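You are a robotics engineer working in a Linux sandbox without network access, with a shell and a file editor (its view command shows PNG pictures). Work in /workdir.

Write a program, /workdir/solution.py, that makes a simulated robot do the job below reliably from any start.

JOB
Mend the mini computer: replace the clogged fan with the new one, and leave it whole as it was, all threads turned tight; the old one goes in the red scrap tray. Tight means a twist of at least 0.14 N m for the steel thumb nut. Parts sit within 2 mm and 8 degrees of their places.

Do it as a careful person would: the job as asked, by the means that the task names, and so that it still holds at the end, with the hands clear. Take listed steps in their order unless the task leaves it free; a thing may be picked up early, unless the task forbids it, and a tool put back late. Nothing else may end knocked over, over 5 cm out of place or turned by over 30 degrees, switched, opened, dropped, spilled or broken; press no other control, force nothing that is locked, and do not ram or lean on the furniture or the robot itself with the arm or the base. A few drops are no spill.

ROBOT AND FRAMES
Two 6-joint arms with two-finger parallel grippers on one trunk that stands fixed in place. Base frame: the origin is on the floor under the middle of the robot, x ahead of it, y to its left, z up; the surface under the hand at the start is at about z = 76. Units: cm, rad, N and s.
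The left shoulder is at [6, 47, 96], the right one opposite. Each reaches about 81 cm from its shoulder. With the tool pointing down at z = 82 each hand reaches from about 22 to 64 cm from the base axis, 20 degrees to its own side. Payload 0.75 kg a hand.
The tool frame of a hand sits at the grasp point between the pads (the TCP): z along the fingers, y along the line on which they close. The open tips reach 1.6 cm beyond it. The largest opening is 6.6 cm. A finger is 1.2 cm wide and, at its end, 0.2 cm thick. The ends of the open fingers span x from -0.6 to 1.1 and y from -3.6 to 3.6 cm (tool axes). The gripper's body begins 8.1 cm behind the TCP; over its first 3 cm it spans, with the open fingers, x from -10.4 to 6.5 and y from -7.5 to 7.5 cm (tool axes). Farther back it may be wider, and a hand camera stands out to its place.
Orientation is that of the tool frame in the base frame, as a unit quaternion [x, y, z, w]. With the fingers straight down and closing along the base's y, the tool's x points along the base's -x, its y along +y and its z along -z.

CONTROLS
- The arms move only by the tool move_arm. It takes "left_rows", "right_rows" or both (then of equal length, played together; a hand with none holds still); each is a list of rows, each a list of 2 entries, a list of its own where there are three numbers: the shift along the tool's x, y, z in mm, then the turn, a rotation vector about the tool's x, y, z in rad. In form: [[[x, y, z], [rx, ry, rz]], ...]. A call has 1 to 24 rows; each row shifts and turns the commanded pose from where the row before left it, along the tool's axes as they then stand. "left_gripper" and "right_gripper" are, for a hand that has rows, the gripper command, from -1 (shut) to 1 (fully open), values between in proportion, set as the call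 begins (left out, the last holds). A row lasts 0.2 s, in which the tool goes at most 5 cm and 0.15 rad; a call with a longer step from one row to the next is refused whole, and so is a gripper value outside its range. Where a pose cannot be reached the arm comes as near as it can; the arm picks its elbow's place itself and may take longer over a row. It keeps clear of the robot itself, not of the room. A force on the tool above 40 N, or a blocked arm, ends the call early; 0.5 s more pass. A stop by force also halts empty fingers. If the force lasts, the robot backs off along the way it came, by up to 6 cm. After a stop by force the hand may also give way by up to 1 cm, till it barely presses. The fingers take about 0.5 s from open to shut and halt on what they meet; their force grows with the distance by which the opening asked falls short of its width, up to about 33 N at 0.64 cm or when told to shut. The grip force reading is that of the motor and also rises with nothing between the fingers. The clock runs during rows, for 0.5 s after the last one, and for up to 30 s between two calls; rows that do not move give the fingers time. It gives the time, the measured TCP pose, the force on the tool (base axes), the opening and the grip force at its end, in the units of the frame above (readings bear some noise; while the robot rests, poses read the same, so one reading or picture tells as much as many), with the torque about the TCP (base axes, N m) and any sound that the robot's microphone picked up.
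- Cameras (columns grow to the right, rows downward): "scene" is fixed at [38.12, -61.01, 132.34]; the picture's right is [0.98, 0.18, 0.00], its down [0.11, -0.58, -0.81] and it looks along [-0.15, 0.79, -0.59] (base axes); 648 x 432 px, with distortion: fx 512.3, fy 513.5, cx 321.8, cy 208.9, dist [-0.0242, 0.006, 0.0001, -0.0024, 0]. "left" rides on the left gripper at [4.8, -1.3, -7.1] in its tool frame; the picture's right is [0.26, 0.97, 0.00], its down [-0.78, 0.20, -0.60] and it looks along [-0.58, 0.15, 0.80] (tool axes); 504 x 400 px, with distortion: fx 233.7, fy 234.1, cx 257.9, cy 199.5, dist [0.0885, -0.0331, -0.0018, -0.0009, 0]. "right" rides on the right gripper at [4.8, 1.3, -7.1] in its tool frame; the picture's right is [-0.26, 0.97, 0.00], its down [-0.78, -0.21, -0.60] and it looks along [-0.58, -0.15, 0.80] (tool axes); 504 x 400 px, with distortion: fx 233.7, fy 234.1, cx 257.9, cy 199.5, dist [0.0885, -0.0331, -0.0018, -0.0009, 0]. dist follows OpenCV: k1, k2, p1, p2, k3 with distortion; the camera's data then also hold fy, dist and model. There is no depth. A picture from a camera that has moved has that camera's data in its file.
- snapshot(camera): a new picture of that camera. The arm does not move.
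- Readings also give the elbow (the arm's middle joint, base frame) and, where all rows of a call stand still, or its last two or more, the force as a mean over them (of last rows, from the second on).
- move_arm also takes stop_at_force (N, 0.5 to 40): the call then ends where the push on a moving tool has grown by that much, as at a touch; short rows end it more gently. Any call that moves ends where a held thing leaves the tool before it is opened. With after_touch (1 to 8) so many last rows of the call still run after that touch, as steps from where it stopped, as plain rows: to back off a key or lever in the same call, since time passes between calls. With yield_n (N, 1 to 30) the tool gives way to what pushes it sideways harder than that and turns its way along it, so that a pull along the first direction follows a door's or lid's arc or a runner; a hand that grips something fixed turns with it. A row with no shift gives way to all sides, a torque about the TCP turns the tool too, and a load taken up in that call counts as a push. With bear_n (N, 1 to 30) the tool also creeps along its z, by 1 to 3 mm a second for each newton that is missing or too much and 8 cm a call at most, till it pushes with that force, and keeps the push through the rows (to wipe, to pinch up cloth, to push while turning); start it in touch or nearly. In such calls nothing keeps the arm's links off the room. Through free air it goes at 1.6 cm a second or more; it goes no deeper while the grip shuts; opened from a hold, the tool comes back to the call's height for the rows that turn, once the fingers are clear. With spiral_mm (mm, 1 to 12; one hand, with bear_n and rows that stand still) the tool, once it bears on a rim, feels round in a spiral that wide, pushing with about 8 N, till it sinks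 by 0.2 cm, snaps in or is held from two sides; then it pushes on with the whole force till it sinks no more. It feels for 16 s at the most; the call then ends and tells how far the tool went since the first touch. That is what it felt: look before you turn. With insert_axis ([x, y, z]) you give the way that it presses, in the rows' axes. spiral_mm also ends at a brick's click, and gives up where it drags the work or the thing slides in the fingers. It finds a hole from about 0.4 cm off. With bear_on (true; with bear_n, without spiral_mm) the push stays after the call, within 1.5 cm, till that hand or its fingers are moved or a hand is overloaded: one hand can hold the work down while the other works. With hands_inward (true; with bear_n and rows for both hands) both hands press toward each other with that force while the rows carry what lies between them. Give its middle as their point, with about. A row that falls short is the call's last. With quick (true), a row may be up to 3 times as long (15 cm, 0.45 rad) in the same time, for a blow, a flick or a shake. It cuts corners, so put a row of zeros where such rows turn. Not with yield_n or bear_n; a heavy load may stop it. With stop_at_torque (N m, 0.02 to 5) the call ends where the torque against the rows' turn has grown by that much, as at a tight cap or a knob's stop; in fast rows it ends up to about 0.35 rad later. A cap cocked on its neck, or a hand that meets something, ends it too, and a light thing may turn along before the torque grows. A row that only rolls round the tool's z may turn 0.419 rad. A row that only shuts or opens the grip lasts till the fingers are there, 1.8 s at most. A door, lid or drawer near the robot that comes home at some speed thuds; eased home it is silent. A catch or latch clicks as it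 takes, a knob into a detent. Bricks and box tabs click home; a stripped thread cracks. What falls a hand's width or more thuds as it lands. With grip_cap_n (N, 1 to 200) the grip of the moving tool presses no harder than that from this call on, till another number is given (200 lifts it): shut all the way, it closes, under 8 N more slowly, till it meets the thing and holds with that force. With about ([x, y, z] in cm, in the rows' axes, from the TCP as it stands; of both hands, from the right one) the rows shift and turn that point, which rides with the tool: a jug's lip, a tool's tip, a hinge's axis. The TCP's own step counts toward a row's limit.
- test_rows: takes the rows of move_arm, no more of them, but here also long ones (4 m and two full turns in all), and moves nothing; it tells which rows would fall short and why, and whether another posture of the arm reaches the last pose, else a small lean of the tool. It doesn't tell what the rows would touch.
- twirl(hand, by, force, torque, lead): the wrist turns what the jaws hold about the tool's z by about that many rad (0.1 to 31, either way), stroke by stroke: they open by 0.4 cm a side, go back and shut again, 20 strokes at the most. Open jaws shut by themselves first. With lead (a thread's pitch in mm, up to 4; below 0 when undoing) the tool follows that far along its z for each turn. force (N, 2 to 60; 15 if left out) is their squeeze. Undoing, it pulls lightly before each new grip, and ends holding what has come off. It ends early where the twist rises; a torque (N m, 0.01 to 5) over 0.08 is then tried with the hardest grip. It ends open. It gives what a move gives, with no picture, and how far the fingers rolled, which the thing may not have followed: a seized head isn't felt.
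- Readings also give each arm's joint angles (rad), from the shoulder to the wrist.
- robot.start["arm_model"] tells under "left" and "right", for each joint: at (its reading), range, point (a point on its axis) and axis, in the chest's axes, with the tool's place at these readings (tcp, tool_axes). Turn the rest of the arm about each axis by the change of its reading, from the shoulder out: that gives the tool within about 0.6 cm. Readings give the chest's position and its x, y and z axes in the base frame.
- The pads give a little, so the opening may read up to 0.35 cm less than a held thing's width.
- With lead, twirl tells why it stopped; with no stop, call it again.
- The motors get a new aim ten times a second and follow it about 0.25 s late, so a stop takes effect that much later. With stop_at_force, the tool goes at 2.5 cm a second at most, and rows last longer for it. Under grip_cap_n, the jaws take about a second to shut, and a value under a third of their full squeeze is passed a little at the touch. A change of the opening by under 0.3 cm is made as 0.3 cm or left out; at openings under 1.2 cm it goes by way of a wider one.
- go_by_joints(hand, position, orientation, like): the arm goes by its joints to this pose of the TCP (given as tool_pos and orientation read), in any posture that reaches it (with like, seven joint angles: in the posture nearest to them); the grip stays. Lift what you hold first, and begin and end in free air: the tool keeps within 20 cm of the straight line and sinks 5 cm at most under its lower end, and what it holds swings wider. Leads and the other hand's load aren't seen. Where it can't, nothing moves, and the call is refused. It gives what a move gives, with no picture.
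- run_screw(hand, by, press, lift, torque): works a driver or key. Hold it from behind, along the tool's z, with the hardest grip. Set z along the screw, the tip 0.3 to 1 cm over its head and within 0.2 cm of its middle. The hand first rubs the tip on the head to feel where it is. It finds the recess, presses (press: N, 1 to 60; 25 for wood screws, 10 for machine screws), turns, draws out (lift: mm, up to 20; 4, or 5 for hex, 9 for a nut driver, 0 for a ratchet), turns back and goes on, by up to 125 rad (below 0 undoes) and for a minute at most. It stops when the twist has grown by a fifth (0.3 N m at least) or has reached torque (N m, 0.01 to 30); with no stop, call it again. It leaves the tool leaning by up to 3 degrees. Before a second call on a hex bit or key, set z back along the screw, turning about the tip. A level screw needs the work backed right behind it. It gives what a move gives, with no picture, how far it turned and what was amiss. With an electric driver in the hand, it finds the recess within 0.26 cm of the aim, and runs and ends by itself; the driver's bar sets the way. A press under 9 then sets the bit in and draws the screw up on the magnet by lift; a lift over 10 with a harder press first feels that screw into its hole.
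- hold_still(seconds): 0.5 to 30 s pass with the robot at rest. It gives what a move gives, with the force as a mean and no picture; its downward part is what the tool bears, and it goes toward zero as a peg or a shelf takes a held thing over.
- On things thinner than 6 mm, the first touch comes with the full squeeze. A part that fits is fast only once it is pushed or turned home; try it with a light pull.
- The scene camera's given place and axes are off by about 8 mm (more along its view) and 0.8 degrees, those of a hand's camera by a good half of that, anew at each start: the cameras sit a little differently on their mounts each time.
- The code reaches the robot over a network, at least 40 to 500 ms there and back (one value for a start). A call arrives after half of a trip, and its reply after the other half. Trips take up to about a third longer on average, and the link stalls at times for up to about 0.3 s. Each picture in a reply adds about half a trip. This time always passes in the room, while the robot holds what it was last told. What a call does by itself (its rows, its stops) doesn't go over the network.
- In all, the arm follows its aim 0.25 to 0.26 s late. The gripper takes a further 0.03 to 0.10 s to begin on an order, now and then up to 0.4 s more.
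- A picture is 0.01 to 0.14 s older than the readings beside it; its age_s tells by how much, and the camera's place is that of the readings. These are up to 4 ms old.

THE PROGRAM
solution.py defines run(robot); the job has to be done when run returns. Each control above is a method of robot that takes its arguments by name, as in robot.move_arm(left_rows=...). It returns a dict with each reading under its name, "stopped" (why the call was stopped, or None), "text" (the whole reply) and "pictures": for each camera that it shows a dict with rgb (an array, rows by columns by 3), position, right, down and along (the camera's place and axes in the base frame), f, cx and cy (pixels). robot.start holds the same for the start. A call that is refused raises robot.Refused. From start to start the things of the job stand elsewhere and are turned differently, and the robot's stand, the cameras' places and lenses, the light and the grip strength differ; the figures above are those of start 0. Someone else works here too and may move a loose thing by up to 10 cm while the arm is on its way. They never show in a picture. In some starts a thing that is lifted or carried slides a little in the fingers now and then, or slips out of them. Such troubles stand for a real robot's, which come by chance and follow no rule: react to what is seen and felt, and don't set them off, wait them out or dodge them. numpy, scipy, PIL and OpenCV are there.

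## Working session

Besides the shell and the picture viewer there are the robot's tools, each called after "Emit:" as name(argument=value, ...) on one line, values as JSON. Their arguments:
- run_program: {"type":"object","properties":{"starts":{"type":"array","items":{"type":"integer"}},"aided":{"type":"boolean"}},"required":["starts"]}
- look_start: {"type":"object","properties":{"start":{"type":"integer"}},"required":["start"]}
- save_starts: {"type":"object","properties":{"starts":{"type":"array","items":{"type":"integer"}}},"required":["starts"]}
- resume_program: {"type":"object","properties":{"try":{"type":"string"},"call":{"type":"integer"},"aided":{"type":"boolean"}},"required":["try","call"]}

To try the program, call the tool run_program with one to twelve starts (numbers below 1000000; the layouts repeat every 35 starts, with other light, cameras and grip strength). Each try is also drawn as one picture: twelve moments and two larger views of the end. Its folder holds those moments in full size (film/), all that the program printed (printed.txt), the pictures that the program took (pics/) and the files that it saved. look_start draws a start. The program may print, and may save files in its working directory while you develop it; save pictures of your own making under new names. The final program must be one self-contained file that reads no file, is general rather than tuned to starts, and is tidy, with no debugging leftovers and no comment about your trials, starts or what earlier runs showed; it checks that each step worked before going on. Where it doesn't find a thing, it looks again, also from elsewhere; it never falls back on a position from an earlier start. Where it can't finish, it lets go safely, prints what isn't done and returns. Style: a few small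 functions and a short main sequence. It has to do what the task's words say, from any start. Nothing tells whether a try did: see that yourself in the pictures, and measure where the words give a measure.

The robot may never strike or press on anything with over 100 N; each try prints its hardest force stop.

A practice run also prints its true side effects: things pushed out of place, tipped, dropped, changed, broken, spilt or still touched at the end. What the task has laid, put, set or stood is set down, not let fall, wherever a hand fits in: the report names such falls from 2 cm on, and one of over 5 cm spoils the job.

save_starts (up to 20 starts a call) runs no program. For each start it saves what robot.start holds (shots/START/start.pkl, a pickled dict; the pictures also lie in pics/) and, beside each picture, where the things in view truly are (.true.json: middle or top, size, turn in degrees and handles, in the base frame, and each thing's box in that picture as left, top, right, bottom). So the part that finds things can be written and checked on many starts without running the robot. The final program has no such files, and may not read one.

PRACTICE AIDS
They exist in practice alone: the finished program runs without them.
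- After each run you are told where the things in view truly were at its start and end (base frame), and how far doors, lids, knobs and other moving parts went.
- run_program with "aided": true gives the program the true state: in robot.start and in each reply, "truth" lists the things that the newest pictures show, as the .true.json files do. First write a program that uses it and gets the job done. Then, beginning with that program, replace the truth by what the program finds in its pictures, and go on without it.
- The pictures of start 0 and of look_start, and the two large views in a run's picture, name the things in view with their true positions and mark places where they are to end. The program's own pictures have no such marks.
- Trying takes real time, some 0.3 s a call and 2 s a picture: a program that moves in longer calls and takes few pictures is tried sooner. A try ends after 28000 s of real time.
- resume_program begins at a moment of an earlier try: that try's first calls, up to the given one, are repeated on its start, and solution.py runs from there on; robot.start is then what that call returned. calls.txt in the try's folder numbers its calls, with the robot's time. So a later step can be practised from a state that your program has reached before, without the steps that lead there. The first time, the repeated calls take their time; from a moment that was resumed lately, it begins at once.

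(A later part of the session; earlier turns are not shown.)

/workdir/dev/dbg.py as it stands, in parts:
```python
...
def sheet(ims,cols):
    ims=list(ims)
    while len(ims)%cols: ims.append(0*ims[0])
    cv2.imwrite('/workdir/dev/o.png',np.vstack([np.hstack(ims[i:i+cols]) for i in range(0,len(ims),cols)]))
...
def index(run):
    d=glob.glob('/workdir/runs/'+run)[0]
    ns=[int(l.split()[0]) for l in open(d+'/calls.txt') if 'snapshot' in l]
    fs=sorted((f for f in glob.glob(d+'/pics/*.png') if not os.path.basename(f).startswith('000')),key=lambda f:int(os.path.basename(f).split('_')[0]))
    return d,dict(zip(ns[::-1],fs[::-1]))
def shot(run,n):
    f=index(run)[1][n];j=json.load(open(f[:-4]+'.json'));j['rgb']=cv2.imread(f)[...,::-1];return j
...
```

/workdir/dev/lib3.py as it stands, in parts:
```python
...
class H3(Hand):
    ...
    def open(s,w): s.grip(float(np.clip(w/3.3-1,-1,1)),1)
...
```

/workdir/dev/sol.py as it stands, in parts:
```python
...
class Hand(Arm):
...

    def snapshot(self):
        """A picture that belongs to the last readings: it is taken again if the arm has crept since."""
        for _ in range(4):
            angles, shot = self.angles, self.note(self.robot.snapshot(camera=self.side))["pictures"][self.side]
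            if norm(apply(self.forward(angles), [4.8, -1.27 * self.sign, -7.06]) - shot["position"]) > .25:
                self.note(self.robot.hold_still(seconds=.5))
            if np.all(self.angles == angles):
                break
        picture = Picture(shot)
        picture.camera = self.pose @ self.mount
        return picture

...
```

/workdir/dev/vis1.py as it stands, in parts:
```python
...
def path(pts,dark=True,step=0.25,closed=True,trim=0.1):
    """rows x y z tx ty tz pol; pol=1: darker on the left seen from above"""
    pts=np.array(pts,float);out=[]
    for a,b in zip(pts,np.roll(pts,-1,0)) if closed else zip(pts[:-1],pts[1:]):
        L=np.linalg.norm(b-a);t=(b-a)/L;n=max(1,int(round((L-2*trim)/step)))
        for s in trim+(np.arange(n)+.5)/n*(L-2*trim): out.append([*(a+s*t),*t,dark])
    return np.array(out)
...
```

Emit:
run_program(starts=[642,641,640,624,608,609,610,611,612,613,614,677])

```text
start 642: the program ran to its end; ended at 1452 s after 837 calls; force stops 0; side effects: none; picture: runs/078_start642/film.png
truly, at the start (base frame, cm): mini computer case middle [51.3, 16.6, 78.1], turned -119.0 degrees; vented lid middle [51.3, 16.6, 78.9], turned -119.0 degrees; new fan middle [39.0, 3.9, 76.5], turned -173.0 degrees; steel thumb nut middle [53.7, 20.8, 80.0], turned -119.0 degrees; steel thumb nut middle [49.0, 12.4, 80.0], turned -119.0 degrees; clogged fan middle [51.3, 16.6, 77.9], turned -119.0 degrees; red scrap tray top [42.0, -5.2, 76.4], turned 99.0 degrees; red scrap tray middle [42.0, -5.2, 77.1], turned 99.0 degrees; soldering iron middle [66.1, 44.4, 79.9], turned -90.0 degrees; soldering iron rest middle [66.0, 46.0, 78.3], turned -90.0 degrees; empty white reel middle [53.5, 0.5, 77.2], turned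 -70.0 degrees; kitchen scale tare button middle [62.4, 7.5, 77.9], slid to -0.0 (shut 0.0, open 0.2); green practice board middle [59.5, 56.5, 77.4], turned -90.0 degrees; steel board holder middle [59.5, 56.5, 76.7], turned -90.0 degrees; kitchen scale middle [71.0, 13.0, 76.9], turned -90.0 degrees; soldering iron lead middle [77.3, 31.6, 76.6]
truly, at the end (base frame, cm): mini computer case middle [51.6, 16.2, 78.1], turned -118.0 degrees; vented lid middle [51.6, 16.2, 78.9], turned -118.0 degrees; new fan middle [51.6, 16.2, 77.9], turned -28.0 degrees; steel thumb nut middle [53.8, 20.4, 80.0], turned -82.0 degrees; steel thumb nut middle [49.3, 12.0, 80.0], turned -75.0 degrees; clogged fan middle [42.1, -5.5, 76.9], turned -170.0 degrees; red scrap tray top [42.1, -5.3, 76.4], turned 100.0 degrees; red scrap tray middle [42.1, -5.3, 77.1], turned 100.0 degrees; soldering iron middle [66.1, 44.4, 79.9], turned -90.0 degrees
truly, parts that move: kitchen scale tare button slides from 0 (shut) to 2 (open) mm: -0 at the start, -0 to -0 on the way, -0 at the end; top desk drawer slides from 0 (shut) to 360 (open) mm: 0 at the start, 0 to 0 on the way, 0 at the end; middle desk drawer slides from 0 (shut) to 360 (open) mm: 0 at the start, 0 to 0 on the way, 0 at the end
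scrap old fan: the hands could not both get at the case where it stood
scrap old fan: the old fan does not come out

start 641: the program ran to its end; ended at 1276 s after 759 calls; force stops 0; side effects: none; picture: runs/078_start641/film.png
truly, at the start (base frame, cm): mini computer case middle [40.9, 7.1, 78.1], turned -105.0 degrees; vented lid middle [40.9, 7.1, 78.9], turned -105.0 degrees; new fan middle [30.5, 7.4, 76.5], turned 158.0 degrees; steel thumb nut middle [42.1, 11.7, 80.0], turned -105.0 degrees; steel thumb nut middle [39.7, 2.4, 80.0], turned -105.0 degrees; clogged fan middle [40.9, 7.1, 77.9], turned -105.0 degrees; red scrap tray top [38.2, -12.2, 76.4], turned -83.0 degrees; red scrap tray middle [38.2, -12.2, 77.1], turned -83.0 degrees; empty white reel middle [48.5, -4.5, 77.2], turned -70.0 degrees; mug middle [58.0, -12.0, 80.7], turned -120.0 degrees; kitchen scale tare button middle [57.4, 2.5, 77.9], slid to -0.0 (shut 0.0, open 0.2); lid middle [72.0, -13.0, 97.0], turned -70.0 degrees; water bottle middle [72.0, -13.0, 86.6], turned -70.0 degrees; top desk drawer middle [43.5, 3.1, 61.8], slid to 0.0 (shut 0.0, open 36.0); kitchen scale middle [66.0, 8.0, 76.9], turned -90.0 degrees; soldering iron middle [61.1, 39.5, 79.9], turned -90.0 degrees
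truly, at the end (base frame, cm): mini computer case middle [40.8, 7.0, 78.1], turned -107.0 degrees; vented lid middle [40.8, 7.0, 78.9], turned -107.0 degrees; new fan middle [40.8, 7.0, 77.9], turned -17.0 degrees; steel thumb nut middle [42.2, 11.6, 80.0], turned -94.0 degrees; steel thumb nut middle [39.4, 2.4, 80.0], turned -95.0 degrees; clogged fan middle [38.3, -12.4, 76.9], turned 22.0 degrees; red scrap tray top [38.1, -12.1, 76.4], turned -83.0 degrees; red scrap tray middle [38.1, -12.1, 77.1], turned -83.0 degrees; green practice board middle [54.5, 51.5, 77.4], turned -90.0 degrees; soldering iron middle [61.1, 39.5, 79.9], turned -90.0 degrees; steel board holder middle [54.5, 51.5, 76.7], turned -90.0 degrees; soldering iron rest middle [61.0, 41.0, 78.3], turned -90.0 degrees; empty white reel middle [48.5, -4.5, 77.2], turned -70.0 degrees; mug middle [58.0, -12.0, 80.7], turned -120.0 degrees
truly, parts that move: kitchen scale tare button slides from 0 (shut) to 2 (open) mm: -0 at the start, -0 to -0 on the way, -0 at the end; top desk drawer slides from 0 (shut) to 360 (open) mm: 0 at the start, 0 to 0 on the way, 0 at the end; soldering switch slides from 0 (shut) to 12 (open) mm: 0 at the start, 0 to 0 on the way, 0 at the end; middle desk drawer slides from 0 (shut) to 360 (open) mm: 0 at the start, 0 to 0 on the way, 0 at the end

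start 640: the program ran to its end; ended at 1268 s after 792 calls; force stops 0; side effects: none; picture: runs/078_start640/film.png
truly, at the start (base frame, cm): mini computer case middle [35.5, 6.9, 78.1], turned -57.0 degrees; vented lid middle [35.5, 6.9, 78.9], turned -57.0 degrees; new fan middle [39.0, -11.1, 76.5], turned 87.0 degrees; steel thumb nut middle [32.9, 10.9, 80.0], turned -57.0 degrees; steel thumb nut middle [38.1, 2.8, 80.0], turned -57.0 degrees; red scrap tray top [52.0, 6.1, 76.4], turned -76.0 degrees; empty white reel middle [53.5, -9.5, 77.2], turned -70.0 degrees; red scrap tray middle [52.0, 6.1, 77.1], turned -76.0 degrees; mug middle [63.0, -17.0, 80.7], turned -120.0 degrees; kitchen scale tare button middle [62.4, -2.5, 77.9], slid to -0.0 (shut 0.0, open 0.2); top desk drawer middle [48.5, -1.9, 61.8], slid to 0.0 (shut 0.0, open 36.0)
truly, at the end (base frame, cm): mini computer case middle [36.8, 7.1, 78.1], turned -55.0 degrees; vented lid middle [36.9, 7.1, 78.9], turned -55.0 degrees; new fan middle [36.8, 7.1, 77.9], turned -145.0 degrees; steel thumb nut middle [34.1, 11.0, 80.0], turned -64.0 degrees; steel thumb nut middle [39.6, 3.1, 80.0], turned -74.0 degrees; clogged fan middle [51.9, 6.0, 76.9], turned 29.0 degrees; red scrap tray top [52.0, 6.1, 76.4], turned -76.0 degrees; empty white reel middle [53.5, -9.5, 77.2], turned -70.0 degrees; green practice board middle [59.5, 46.5, 77.4], turned -90.0 degrees; steel board holder middle [59.5, 46.5, 76.7], turned -90.0 degrees; red scrap tray middle [52.0, 6.1, 77.1], turned -76.0 degrees; soldering iron middle [66.1, 34.5, 79.9], turned -90.0 degrees; mug middle [63.0, -17.0, 80.7], turned -120.0 degrees
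truly, parts that move: kitchen scale tare button slides from 0 (shut) to 2 (open) mm: -0 at the start, -0 to -0 on the way, -0 at the end; top desk drawer slides from 0 (shut) to 360 (open) mm: 0 at the start, 0 to 0 on the way, 0 at the end; middle desk drawer slides from 0 (shut) to 360 (open) mm: 0 at the start, 0 to 0 on the way, 0 at the end
take off lid: stopped in row 24 (left hand): the held thing left the tool; the commanded pose is now the measured one

start 624: the program ran to its end; ended at 1252 s after 814 calls; force stops 0; side effects: none; picture: runs/078_start624/film.png
truly, at the start (base frame, cm): mini computer case middle [43.6, 8.4, 78.1], turned -80.0 degrees; vented lid middle [43.6, 8.4, 78.9], turned -80.0 degrees; new fan middle [41.7, -2.7, 76.5], turned -22.0 degrees; steel thumb nut middle [42.7, 13.1, 80.0], turned -80.0 degrees; steel thumb nut middle [44.4, 3.6, 80.0], turned -80.0 degrees; clogged fan middle [43.6, 8.4, 77.9], turned -80.0 degrees; red scrap tray top [43.0, -12.5, 76.4], turned -96.0 degrees; red scrap tray middle [43.0, -12.5, 77.1], turned -96.0 degrees; empty white reel middle [58.5, -4.5, 77.2], turned -70.0 degrees; kitchen scale tare button middle [67.4, 2.5, 77.9], slid to -0.0 (shut 0.0, open 0.2); mug middle [68.0, -12.0, 80.7], turned -120.0 degrees; top desk drawer middle [53.5, 3.1, 61.8], slid to 0.0 (shut 0.0, open 36.0); soldering iron middle [71.1, 39.5, 79.9], turned -90.0 degrees; kitchen scale middle [76.0, 8.0, 76.9], turned -90.0 degrees
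truly, at the end (base frame, cm): mini computer case middle [43.9, 8.7, 78.1], turned -78.0 degrees; vented lid middle [43.9, 8.8, 78.9], turned -78.0 degrees; new fan middle [43.9, 8.7, 77.9], turned -168.0 degrees; steel thumb nut middle [43.0, 13.4, 80.0], turned -161.0 degrees; steel thumb nut middle [44.9, 4.0, 80.0], turned -48.0 degrees; clogged fan middle [43.1, -12.4, 76.9], turned 174.0 degrees; red scrap tray top [43.0, -12.5, 76.4], turned -96.0 degrees; red scrap tray middle [43.0, -12.5, 77.1], turned -96.0 degrees
truly, parts that move: kitchen scale tare button slides from 0 (shut) to 2 (open) mm: -0 at the start, -0 to -0 on the way, -0 at the end; top desk drawer slides from 0 (shut) to 360 (open) mm: 0 at the start, 0 to 0 on the way, 0 at the end; middle desk drawer slides from 0 (shut) to 360 (open) mm: 0 at the start, 0 to 0 on the way, 0 at the end

start 608: the program ran to its end; ended at 1299 s after 782 calls; force stops 0; side effects: none; picture: runs/078_start608/film.png
truly, at the start (base frame, cm): mini computer case middle [40.0, 13.0, 78.1], turned -133.0 degrees; vented lid middle [40.0, 13.0, 78.9], turned -133.0 degrees; new fan middle [34.6, 0.7, 76.5], turned -165.0 degrees; steel thumb nut middle [43.3, 16.5, 80.0], turned -133.0 degrees; steel thumb nut middle [36.7, 9.5, 80.0], turned -133.0 degrees; clogged fan middle [40.0, 13.0, 77.9], turned -133.0 degrees; red scrap tray top [37.1, -18.7, 76.4], turned -85.0 degrees; red scrap tray middle [37.1, -18.7, 77.1], turned -85.0 degrees; soldering iron middle [66.1, 34.5, 79.9], turned -90.0 degrees; soldering iron rest middle [66.0, 36.0, 78.3], turned -90.0 degrees; empty white reel middle [53.5, -9.5, 77.2], turned -70.0 degrees; green practice board middle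 [59.5, 46.5, 77.4], turned -90.0 degrees; steel board holder middle [59.5, 46.5, 76.7], turned -90.0 degrees; kitchen scale tare button middle [62.4, -2.5, 77.9], slid to -0.0 (shut 0.0, open 0.2); kitchen scale middle [71.0, 3.0, 76.9], turned -90.0 degrees; soldering iron lead middle [77.3, 21.6, 76.6]
truly, at the end (base frame, cm): mini computer case middle [39.9, 12.7, 78.1], turned -133.0 degrees; vented lid middle [39.9, 12.7, 78.9], turned -133.0 degrees; new fan middle [39.9, 12.7, 77.9], turned -43.0 degrees; steel thumb nut middle [43.2, 16.2, 80.0], turned -98.0 degrees; steel thumb nut middle [36.6, 9.2, 80.0], turned -96.0 degrees; clogged fan middle [37.1, -18.6, 76.9], turned 65.0 degrees; red scrap tray top [37.1, -18.7, 76.4], turned -85.0 degrees; red scrap tray middle [37.1, -18.7, 77.1], turned -85.0 degrees; empty white reel middle [53.5, -9.5, 77.2], turned -70.0 degrees
truly, parts that move: kitchen scale tare button slides from 0 (shut) to 2 (open) mm: -0 at the start, -0 to -0 on the way, -0 at the end; top desk drawer slides from 0 (shut) to 360 (open) mm: 0 at the start, 0 to 0 on the way, 0 at the end; middle desk drawer slides from 0 (shut) to 360 (open) mm: 0 at the start, 0 to 0 on the way, 0 at the end

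start 609: the program ran to its end; ended at 1312 s after 851 calls; force stops 0; side effects: none; picture: runs/078_start609/film.png
truly, at the start (base frame, cm): mini computer case middle [43.2, -1.2, 78.1], turned -80.0 degrees; vented lid middle [43.2, -1.2, 78.9], turned -80.0 degrees; new fan middle [38.2, 12.3, 76.5], turned 32.0 degrees; steel thumb nut middle [42.4, 3.5, 80.0], turned -80.0 degrees; steel thumb nut middle [44.1, -6.0, 80.0], turned -80.0 degrees; red scrap tray top [35.0, -15.5, 76.4], turned 169.0 degrees; red scrap tray middle [35.0, -15.5, 77.1], turned 169.0 degrees; empty white reel middle [48.5, -14.5, 77.2], turned -70.0 degrees; mug middle [58.0, -22.0, 80.7], turned -120.0 degrees; kitchen scale tare button middle [57.4, -7.5, 77.9], slid to -0.0 (shut 0.0, open 0.2); lid middle [72.0, -23.0, 97.0], turned -70.0 degrees; soldering iron middle [61.1, 29.4, 79.9], turned -90.0 degrees; water bottle middle [72.0, -23.0, 86.6], turned -70.0 degrees; soldering iron rest middle [61.0, 31.0, 78.3], turned -90.0 degrees; top desk drawer middle [43.5, -6.9, 61.8], slid to 0.0 (shut 0.0, open 36.0); kitchen scale middle [66.0, -2.0, 76.9], turned -90.0 degrees
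truly, at the end (base frame, cm): mini computer case middle [43.0, -1.7, 78.1], turned -81.0 degrees; vented lid middle [43.0, -1.7, 78.9], turned -82.0 degrees; steel thumb nut middle [42.3, 3.0, 80.0], turned -6.0 degrees; steel thumb nut middle [43.7, -6.5, 80.0], turned -26.0 degrees; clogged fan middle [35.2, -15.3, 76.9], turned 94.0 degrees; red scrap tray top [35.0, -15.4, 76.4], turned 169.0 degrees; red scrap tray middle [35.0, -15.4, 77.1], turned 169.0 degrees; empty white reel middle [48.5, -14.5, 77.2], turned -70.0 degrees; green practice board middle [54.5, 41.5, 77.4], turned -90.0 degrees; steel board holder middle [54.5, 41.5, 76.7], turned -90.0 degrees; mug middle [58.0, -22.0, 80.7], turned -120.0 degrees; soldering iron middle [61.1, 29.4, 79.9], turned -90.0 degrees; soldering iron rest middle [61.0, 31.0, 78.3], turned -90.0 degrees; kitchen scale tare button middle [57.4, -7.5, 77.9], slid to -0.0 (shut 0.0, open 0.2)
truly, parts that move: kitchen scale tare button slides from 0 (shut) to 2 (open) mm: -0 at the start, -0 to -0 on the way, -0 at the end; top desk drawer slides from 0 (shut) to 360 (open) mm: 0 at the start, 0 to 0 on the way, 0 at the end; spray head slides from 0 (shut) to 5 (open) mm: -0 at the start, -0 to -0 on the way, -0 at the end

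start 610: the program ran to its end; ended at 1360 s after 868 calls; force stops 0; side effects: none; picture: runs/078_start610/film.png
truly, at the start (base frame, cm): mini computer case middle [35.2, 5.2, 78.1], turned -151.0 degrees; vented lid middle [35.2, 5.2, 78.9], turned -151.0 degrees; new fan middle [48.5, -1.9, 76.5], turned -12.0 degrees; steel thumb nut middle [39.4, 7.5, 80.0], turned -151.0 degrees; steel thumb nut middle [31.0, 2.9, 80.0], turned -151.0 degrees; clogged fan middle [35.2, 5.2, 77.9], turned -151.0 degrees; red scrap tray top [36.0, -14.5, 76.4], turned 91.0 degrees; red scrap tray middle [36.0, -14.5, 77.1], turned 91.0 degrees; empty white reel middle [48.5, -14.5, 77.2], turned -70.0 degrees; mug middle [58.0, -22.0, 80.7], turned -120.0 degrees; kitchen scale tare button middle [57.4, -7.5, 77.9], slid to -0.0 (shut 0.0, open 0.2); soldering iron middle [61.1, 29.4, 79.9], turned -90.0 degrees; kitchen scale middle [66.0, -2.0, 76.9], turned -90.0 degrees; water bottle middle [72.0, -23.0, 86.6], turned -70.0 degrees; soldering iron rest middle [61.0, 31.0, 78.3], turned -90.0 degrees
truly, at the end (base frame, cm): mini computer case middle [35.0, 6.2, 78.1], turned -143.0 degrees; vented lid middle [35.0, 6.2, 78.9], turned -143.0 degrees; steel thumb nut middle [38.8, 9.1, 80.0], turned -149.0 degrees; steel thumb nut middle [31.2, 3.3, 80.0], turned -156.0 degrees; clogged fan middle [36.1, -14.4, 76.9], turned -90.0 degrees; red scrap tray top [36.0, -14.5, 76.4], turned 91.0 degrees; red scrap tray middle [36.0, -14.5, 77.1], turned 91.0 degrees; empty white reel middle [48.5, -14.5, 77.2], turned -70.0 degrees; mug middle [58.0, -22.0, 80.7], turned -120.0 degrees; kitchen scale tare button middle [57.4, -7.5, 77.9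], slid to -0.0 (shut 0.0, open 0.2)
truly, parts that move: kitchen scale tare button slides from 0 (shut) to 2 (open) mm: -0 at the start, -0 to -0 on the way, -0 at the end; top desk drawer slides from 0 (shut) to 360 (open) mm: 0 at the start, 0 to 0 on the way, 0 at the end; spray head slides from 0 (shut) to 5 (open) mm: -0 at the start, -0 to -0 on the way, -0 at the end; middle desk drawer slides from 0 (shut) to 360 (open) mm: 0 at the start, 0 to 0 on the way, 0 at the end; soldering switch slides from 0 (shut) to 12 (open) mm: 0 at the start, 0 to 0 on the way, 0 at the end

start 611: the program ran to its end; ended at 1366 s after 767 calls; force stops 0; side effects: none; picture: runs/078_start611/film.png
truly, at the start (base frame, cm): mini computer case middle [42.5, 8.8, 78.1], turned -50.0 degrees; vented lid middle [42.5, 8.8, 78.9], turned -50.0 degrees; new fan middle [31.6, -2.9, 76.5], turned 167.0 degrees; steel thumb nut middle [39.4, 12.5, 80.0], turned -50.0 degrees; steel thumb nut middle [45.6, 5.1, 80.0], turned -50.0 degrees; clogged fan middle [42.5, 8.8, 77.9], turned -50.0 degrees; red scrap tray top [34.7, -18.7, 76.4], turned -74.0 degrees; red scrap tray middle [34.7, -18.7, 77.1], turned -74.0 degrees; empty white reel middle [48.5, -14.5, 77.2], turned -70.0 degrees; kitchen scale tare button middle [57.4, -7.5, 77.9], slid to -0.0 (shut 0.0, open 0.2); mug middle [58.0, -22.0, 80.7], turned -120.0 degrees; top desk drawer middle [43.5, -6.9, 61.8], slid to 0.0 (shut 0.0, open 36.0); kitchen scale middle [66.0, -2.0, 76.9], turned -90.0 degrees; soldering iron middle [61.1, 29.4, 79.9], turned -90.0 degrees; water bottle middle [72.0, -23.0, 86.6], turned -70.0 degrees
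truly, at the end (base frame, cm): mini computer case middle [42.5, 8.5, 78.1], turned -49.0 degrees; vented lid middle [42.4, 8.5, 78.9], turned -48.0 degrees; new fan middle [42.5, 8.5, 77.9], turned 132.0 degrees; steel thumb nut middle [39.3, 12.1, 80.0], turned -50.0 degrees; steel thumb nut middle [45.7, 4.9, 80.0], turned -12.0 degrees; clogged fan middle [34.8, -18.8, 76.9], turned 136.0 degrees; red scrap tray top [34.7, -18.7, 76.4], turned -74.0 degrees; red scrap tray middle [34.7, -18.7, 77.1], turned -74.0 degrees; empty white reel middle [48.5, -14.5, 77.2], turned -70.0 degrees; mug middle [58.0, -22.0, 80.7], turned -120.0 degrees; soldering iron middle [61.1, 29.4, 79.9], turned -90.0 degrees; kitchen scale tare button middle [57.4, -7.5, 77.9], slid to -0.0 (shut 0.0, open 0.2)
truly, parts that move: kitchen scale tare button slides from 0 (shut) to 2 (open) mm: -0 at the start, -0 to -0 on the way, -0 at the end; top desk drawer slides from 0 (shut) to 360 (open) mm: 0 at the start, 0 to 0 on the way, 0 at the end; soldering switch slides from 0 (shut) to 12 (open) mm: 0 at the start, 0 to 0 on the way, 0 at the end; spray head slides from 0 (shut) to 5 (open) mm: -0 at the start, -0 to -0 on the way, -0 at the end; middle desk drawer slides from 0 (shut) to 360 (open) mm: 0 at the start, 0 to 0 on the way, 0 at the end
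scrap old fan: a pose is out of reach

start 612: the program ran to its end; ended at 1217 s after 693 calls; force stops 0; side effects: none; picture: runs/078_start612/film.png
truly, at the start (base frame, cm): mini computer case middle [45.6, 13.9, 78.1], turned -73.0 degrees; vented lid middle [45.6, 13.9, 78.9], turned -73.0 degrees; new fan middle [36.3, 16.7, 76.5], turned 145.0 degrees; steel thumb nut middle [44.2, 18.5, 80.0], turned -73.0 degrees; steel thumb nut middle [46.9, 9.3, 80.0], turned -73.0 degrees; red scrap tray top [35.7, -3.7, 76.4], turned -41.0 degrees; red scrap tray middle [35.7, -3.7, 77.1], turned -41.0 degrees; empty white reel middle [48.5, -4.5, 77.2], turned -70.0 degrees; soldering iron middle [61.1, 39.4, 79.9], turned -90.0 degrees; green practice board middle [54.5, 51.5, 77.4], turned -90.0 degrees; soldering iron rest middle [61.0, 41.0, 78.3], turned -90.0 degrees; steel board holder middle [54.5, 51.5, 76.7], turned -90.0 degrees; mug middle [58.0, -12.0, 80.7], turned -120.0 degrees; kitchen scale tare button middle [57.4, 2.5, 77.9], slid to -0.0 (shut 0.0, open 0.2)
truly, at the end (base frame, cm): mini computer case middle [46.9, 13.9, 78.1], turned -73.0 degrees; vented lid middle [47.0, 13.9, 78.9], turned -73.0 degrees; new fan middle [46.9, 13.9, 77.9], turned -163.0 degrees; steel thumb nut middle [45.5, 18.5, 80.0], turned -79.0 degrees; steel thumb nut middle [48.3, 9.3, 80.0], turned -31.0 degrees; clogged fan middle [36.2, -3.9, 76.9], turned 19.0 degrees; red scrap tray top [35.7, -3.7, 76.4], turned -41.0 degrees; red scrap tray middle [35.7, -3.7, 77.1], turned -41.0 degrees; green practice board middle [54.5, 51.5, 77.4], turned -90.0 degrees; soldering iron middle [61.1, 39.4, 79.9], turned -90.0 degrees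; steel board holder middle [54.5, 51.5, 76.7], turned -90.0 degrees; soldering iron rest middle [61.0, 41.0, 78.3], turned -90.0 degrees; empty white reel middle [48.5, -4.5, 77.2], turned -70.0 degrees; mug middle [58.0, -12.0, 80.7], turned -120.0 degrees
truly, parts that move: kitchen scale tare button slides from 0 (shut) to 2 (open) mm: -0 at the start, -0 to -0 on the way, -0 at the end; top desk drawer slides from 0 (shut) to 360 (open) mm: 0 at the start, 0 to 0 on the way, 0 at the end; soldering switch slides from 0 (shut) to 12 (open) mm: 0 at the start, 0 to 0 on the way, 0 at the end; middle desk drawer slides from 0 (shut) to 360 (open) mm: 0 at the start, 0 to 0 on the way, 0 at the end

start 613: the program ran to its end; ended at 1231 s after 800 calls; force stops 0; side effects: none; picture: runs/078_start613/film.png
truly, at the start (base frame, cm): mini computer case middle [44.4, 10.7, 78.1], turned -96.0 degrees; vented lid middle [44.4, 10.7, 78.9], turned -96.0 degrees; new fan middle [35.2, 12.0, 76.5], turned -145.0 degrees; steel thumb nut middle [44.9, 15.5, 80.0], turned -96.0 degrees; steel thumb nut middle [43.9, 6.0, 80.0], turned -96.0 degrees; clogged fan middle [44.4, 10.7, 77.9], turned -96.0 degrees; red scrap tray top [38.1, -6.5, 76.4], turned 166.0 degrees; red scrap tray middle [38.1, -6.5, 77.1], turned 166.0 degrees; empty white reel middle [53.5, -4.5, 77.2], turned -70.0 degrees; mug middle [63.0, -12.0, 80.7], turned -120.0 degrees; kitchen scale tare button middle [62.4, 2.5, 77.9], slid to -0.0 (shut 0.0, open 0.2); soldering iron middle [66.1, 39.4, 79.9], turned -90.0 degrees; lid middle [77.0, -13.0, 97.0], turned -70.0 degrees; top desk drawer middle [48.5, 3.1, 61.8], slid to 0.0 (shut 0.0, open 36.0)
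truly, at the end (base frame, cm): mini computer case middle [42.1, 11.5, 78.1], turned -99.0 degrees; vented lid middle [42.2, 11.5, 78.9], turned -99.0 degrees; new fan middle [42.1, 11.5, 77.9], turned -9.0 degrees; steel thumb nut middle [42.9, 16.3, 80.0], turned -107.0 degrees; steel thumb nut middle [41.4, 6.8, 80.0], turned -78.0 degrees; clogged fan middle [38.1, -6.6, 76.9], turned -104.0 degrees; red scrap tray top [38.1, -6.5, 76.4], turned 166.0 degrees; red scrap tray middle [38.1, -6.5, 77.1], turned 166.0 degrees; empty white reel middle [53.5, -4.5, 77.2], turned -70.0 degrees
truly, parts that move: kitchen scale tare button slides from 0 (shut) to 2 (open) mm: -0 at the start, -0 to -0 on the way, -0 at the end; top desk drawer slides from 0 (shut) to 360 (open) mm: 0 at the start, 0 to 0 on the way, 0 at the end; soldering switch slides from 0 (shut) to 12 (open) mm: 0 at the start, 0 to 0 on the way, 0 at the end; middle desk drawer slides from 0 (shut) to 360 (open) mm: 0 at the start, 0 to 0 on the way, 0 at the end

start 614: the program ran to its end; ended at 1142 s after 687 calls; force stops 0; side effects: none; picture: runs/078_start614/film.png
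truly, at the start (base frame, cm): mini computer case middle [40.1, 11.5, 78.1], turned -144.0 degrees; vented lid middle [40.1, 11.5, 78.9], turned -144.0 degrees; new fan middle [33.3, -6.8, 76.5], turned 161.0 degrees; steel thumb nut middle [44.0, 14.3, 80.0], turned -144.0 degrees; steel thumb nut middle [36.2, 8.7, 80.0], turned -144.0 degrees; clogged fan middle [40.1, 11.5, 77.9], turned -144.0 degrees; red scrap tray top [37.6, -18.3, 76.4], turned -4.0 degrees; red scrap tray middle [37.6, -18.3, 77.1], turned -4.0 degrees; empty white reel middle [48.5, -14.5, 77.2], turned -70.0 degrees; kitchen scale tare button middle [57.4, -7.5, 77.9], slid to -0.0 (shut 0.0, open 0.2); mug middle [58.0, -22.0, 80.7], turned -120.0 degrees; soldering iron middle [61.1, 29.5, 79.9], turned -90.0 degrees; soldering iron rest middle [61.0, 31.0, 78.3], turned -90.0 degrees; green practice board middle [54.5, 41.5, 77.4], turned -90.0 degrees; steel board holder middle [54.5, 41.5, 76.7], turned -90.0 degrees; kitchen scale middle [66.0, -2.0, 76.9], turned -90.0 degrees
truly, at the end (base frame, cm): mini computer case middle [38.2, 12.3, 78.1], turned -138.0 degrees; vented lid middle [38.2, 12.3, 78.9], turned -138.0 degrees; steel thumb nut middle [41.7, 15.6, 80.0], turned -142.0 degrees; steel thumb nut middle [34.6, 9.1, 80.0], turned -137.0 degrees; clogged fan middle [37.8, -18.2, 76.9], turned 175.0 degrees; red scrap tray top [37.7, -18.3, 76.4], turned -4.0 degrees; red scrap tray middle [37.7, -18.3, 77.1], turned -4.0 degrees; empty white reel middle [48.5, -14.5, 77.2], turned -70.0 degrees; steel board holder middle [54.5, 41.5, 76.7], turned -90.0 degrees; mug middle [58.0, -22.0, 80.7], turned -120.0 degrees; soldering iron middle [61.1, 29.5, 79.9],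 turned -90.0 degrees; soldering iron rest middle [61.0, 31.0, 78.3], turned -90.0 degrees
truly, parts that move: kitchen scale tare button slides from 0 (shut) to 2 (open) mm: -0 at the start, -0 to -0 on the way, -0 at the end; top desk drawer slides from 0 (shut) to 360 (open) mm: 0 at the start, 0 to 0 on the way, 0 at the end; soldering switch slides from 0 (shut) to 12 (open) mm: 0 at the start, 0 to 0 on the way, 0 at the end; middle desk drawer slides from 0 (shut) to 360 (open) mm: 0 at the start, 0 to 0 on the way, 0 at the end

start 677: the program ran to its end; ended at 1407 s after 813 calls; force stops 0; side effects: none; picture: runs/078_start677/film.png
truly, at the start (base frame, cm): mini computer case middle [51.3, 16.6, 78.1], turned -119.0 degrees; vented lid middle [51.3, 16.6, 78.9], turned -119.0 degrees; new fan middle [39.0, 3.9, 76.5], turned -173.0 degrees; steel thumb nut middle [53.7, 20.8, 80.0], turned -119.0 degrees; steel thumb nut middle [49.0, 12.4, 80.0], turned -119.0 degrees; clogged fan middle [51.3, 16.6, 77.9], turned -119.0 degrees; red scrap tray top [42.0, -5.2, 76.4], turned 99.0 degrees; red scrap tray middle [42.0, -5.2, 77.1], turned 99.0 degrees; empty white reel middle [53.5, 0.5, 77.2], turned -70.0 degrees; soldering iron middle [66.1, 44.5, 79.9], turned -90.0 degrees; mug middle [63.0, -7.0, 80.7], turned -120.0 degrees; kitchen scale tare button middle [62.4, 7.5, 77.9], slid to -0.0 (shut 0.0, open 0.2); soldering iron rest middle [66.0, 46.0, 78.3], turned -90.0 degrees; steel board holder middle [59.5, 56.5, 76.7], turned -90.0 degrees
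truly, at the end (base frame, cm): mini computer case middle [50.6, 17.6, 78.1], turned -117.0 degrees; vented lid middle [50.7, 17.6, 78.9], turned -117.0 degrees; new fan middle [50.6, 17.6, 77.9], turned 63.0 degrees; steel thumb nut middle [52.8, 21.9, 80.0], turned -78.0 degrees; steel thumb nut middle [48.4, 13.3, 80.0], turned -75.0 degrees; clogged fan middle [42.1, -5.4, 76.9], turned 174.0 degrees; red scrap tray top [42.0, -5.2, 76.4], turned 99.0 degrees; red scrap tray middle [42.0, -5.2, 77.1], turned 99.0 degrees; soldering iron middle [66.1, 44.5, 79.9], turned -90.0 degrees
truly, parts that move: kitchen scale tare button slides from 0 (shut) to 2 (open) mm: -0 at the start, -0 to -0 on the way, -0 at the end; top desk drawer slides from 0 (shut) to 360 (open) mm: 0 at the start, 0 to 0 on the way, 0 at the end; middle desk drawer slides from 0 (shut) to 360 (open) mm: 0 at the start, 0 to 0 on the way, 0 at the end
scrap old fan: the hands could not both get at the case where it stood
```

```bash
cd /workdir/dev; ls ../runs/078_start609/film; python - <<'E'
import cv2,glob,numpy as np
from dbg import *
ims=[]
for s in (609,610,614):
    fs=sorted(glob.glob(f'/workdir/runs/078_start{s}/film/*'))
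    for k in (7,8,11):
        im=cv2.imread(fs[k]);h,w=im.shape[:2]
        im=cv2.resize(im[int(h*.35):int(h*.95),int(w*.12):int(w*.72)],(510,340),interpolation=cv2.INTER_CUBIC)
        cv2.putText(im,f'{s} {os.path.basename(fs[k])}',(4,16),0,.55,(0,255,255),2);ims.append(im)
sheet(ims,3)
E
```

```text
00_0s.png
01_29s.png
02_66s.png
03_121s.png
04_194s.png
05_316s.png
06_434s.png
07_602s.png
08_752s.png
09_928s.png
10_1083s.png
11_1312s.png
```

View /workdir/dev/o.png

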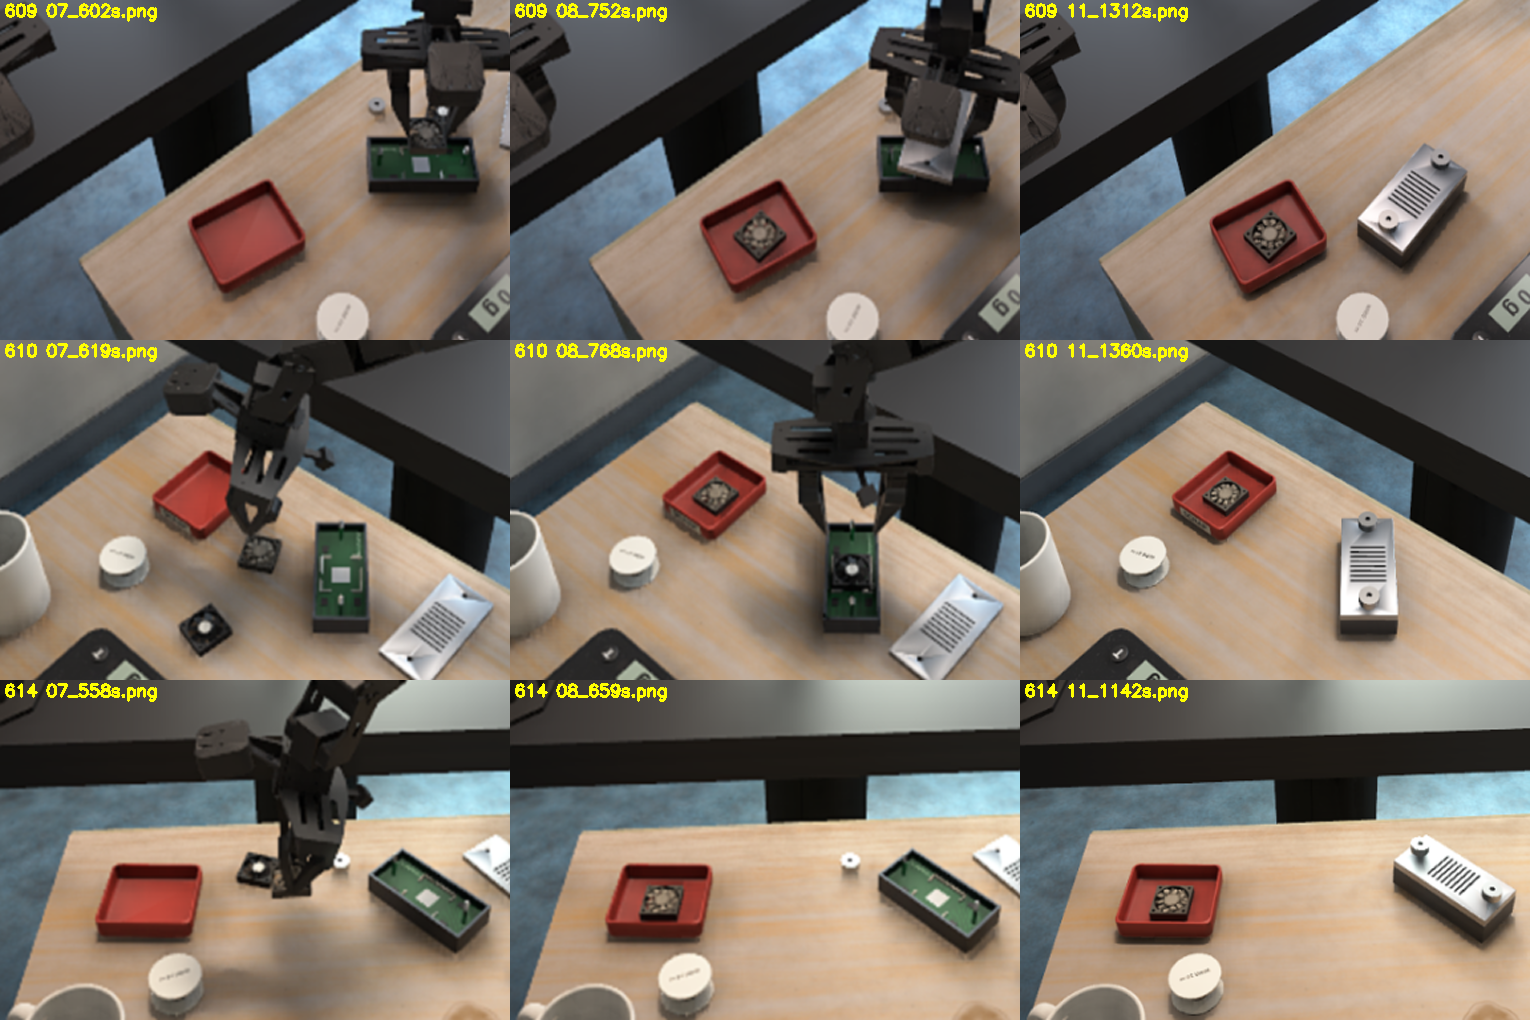

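```bash
cd /workdir/dev; cp sol.py good_078.py; python - <<'E'
from dbg import *
ims=[]
for s,t0,t1 in ((609,690,745),(614,700,770)):
    run=f'078_start{s}'
    d,ix=index(run)
    ts={int(l.split()[0]):float(l.split()[1]) for l in open(d+'/calls.txt') if 'snapshot' in l}
    ns=[n for n in sorted(ix) if t0<ts[n]<t1]
    for n in [ns[int(k)] for k in np.linspace(0,len(ns)-1,8)]:
        im=cv2.resize(shot(run,n)['rgb'][...,::-1],(378,300));cv2.putText(im,f'{s} {ts[n]:.0f}s',(4,16),0,.55,(0,255,255),2);ims.append(im)
sheet(ims,4)
E
```

```text
(no output)
```

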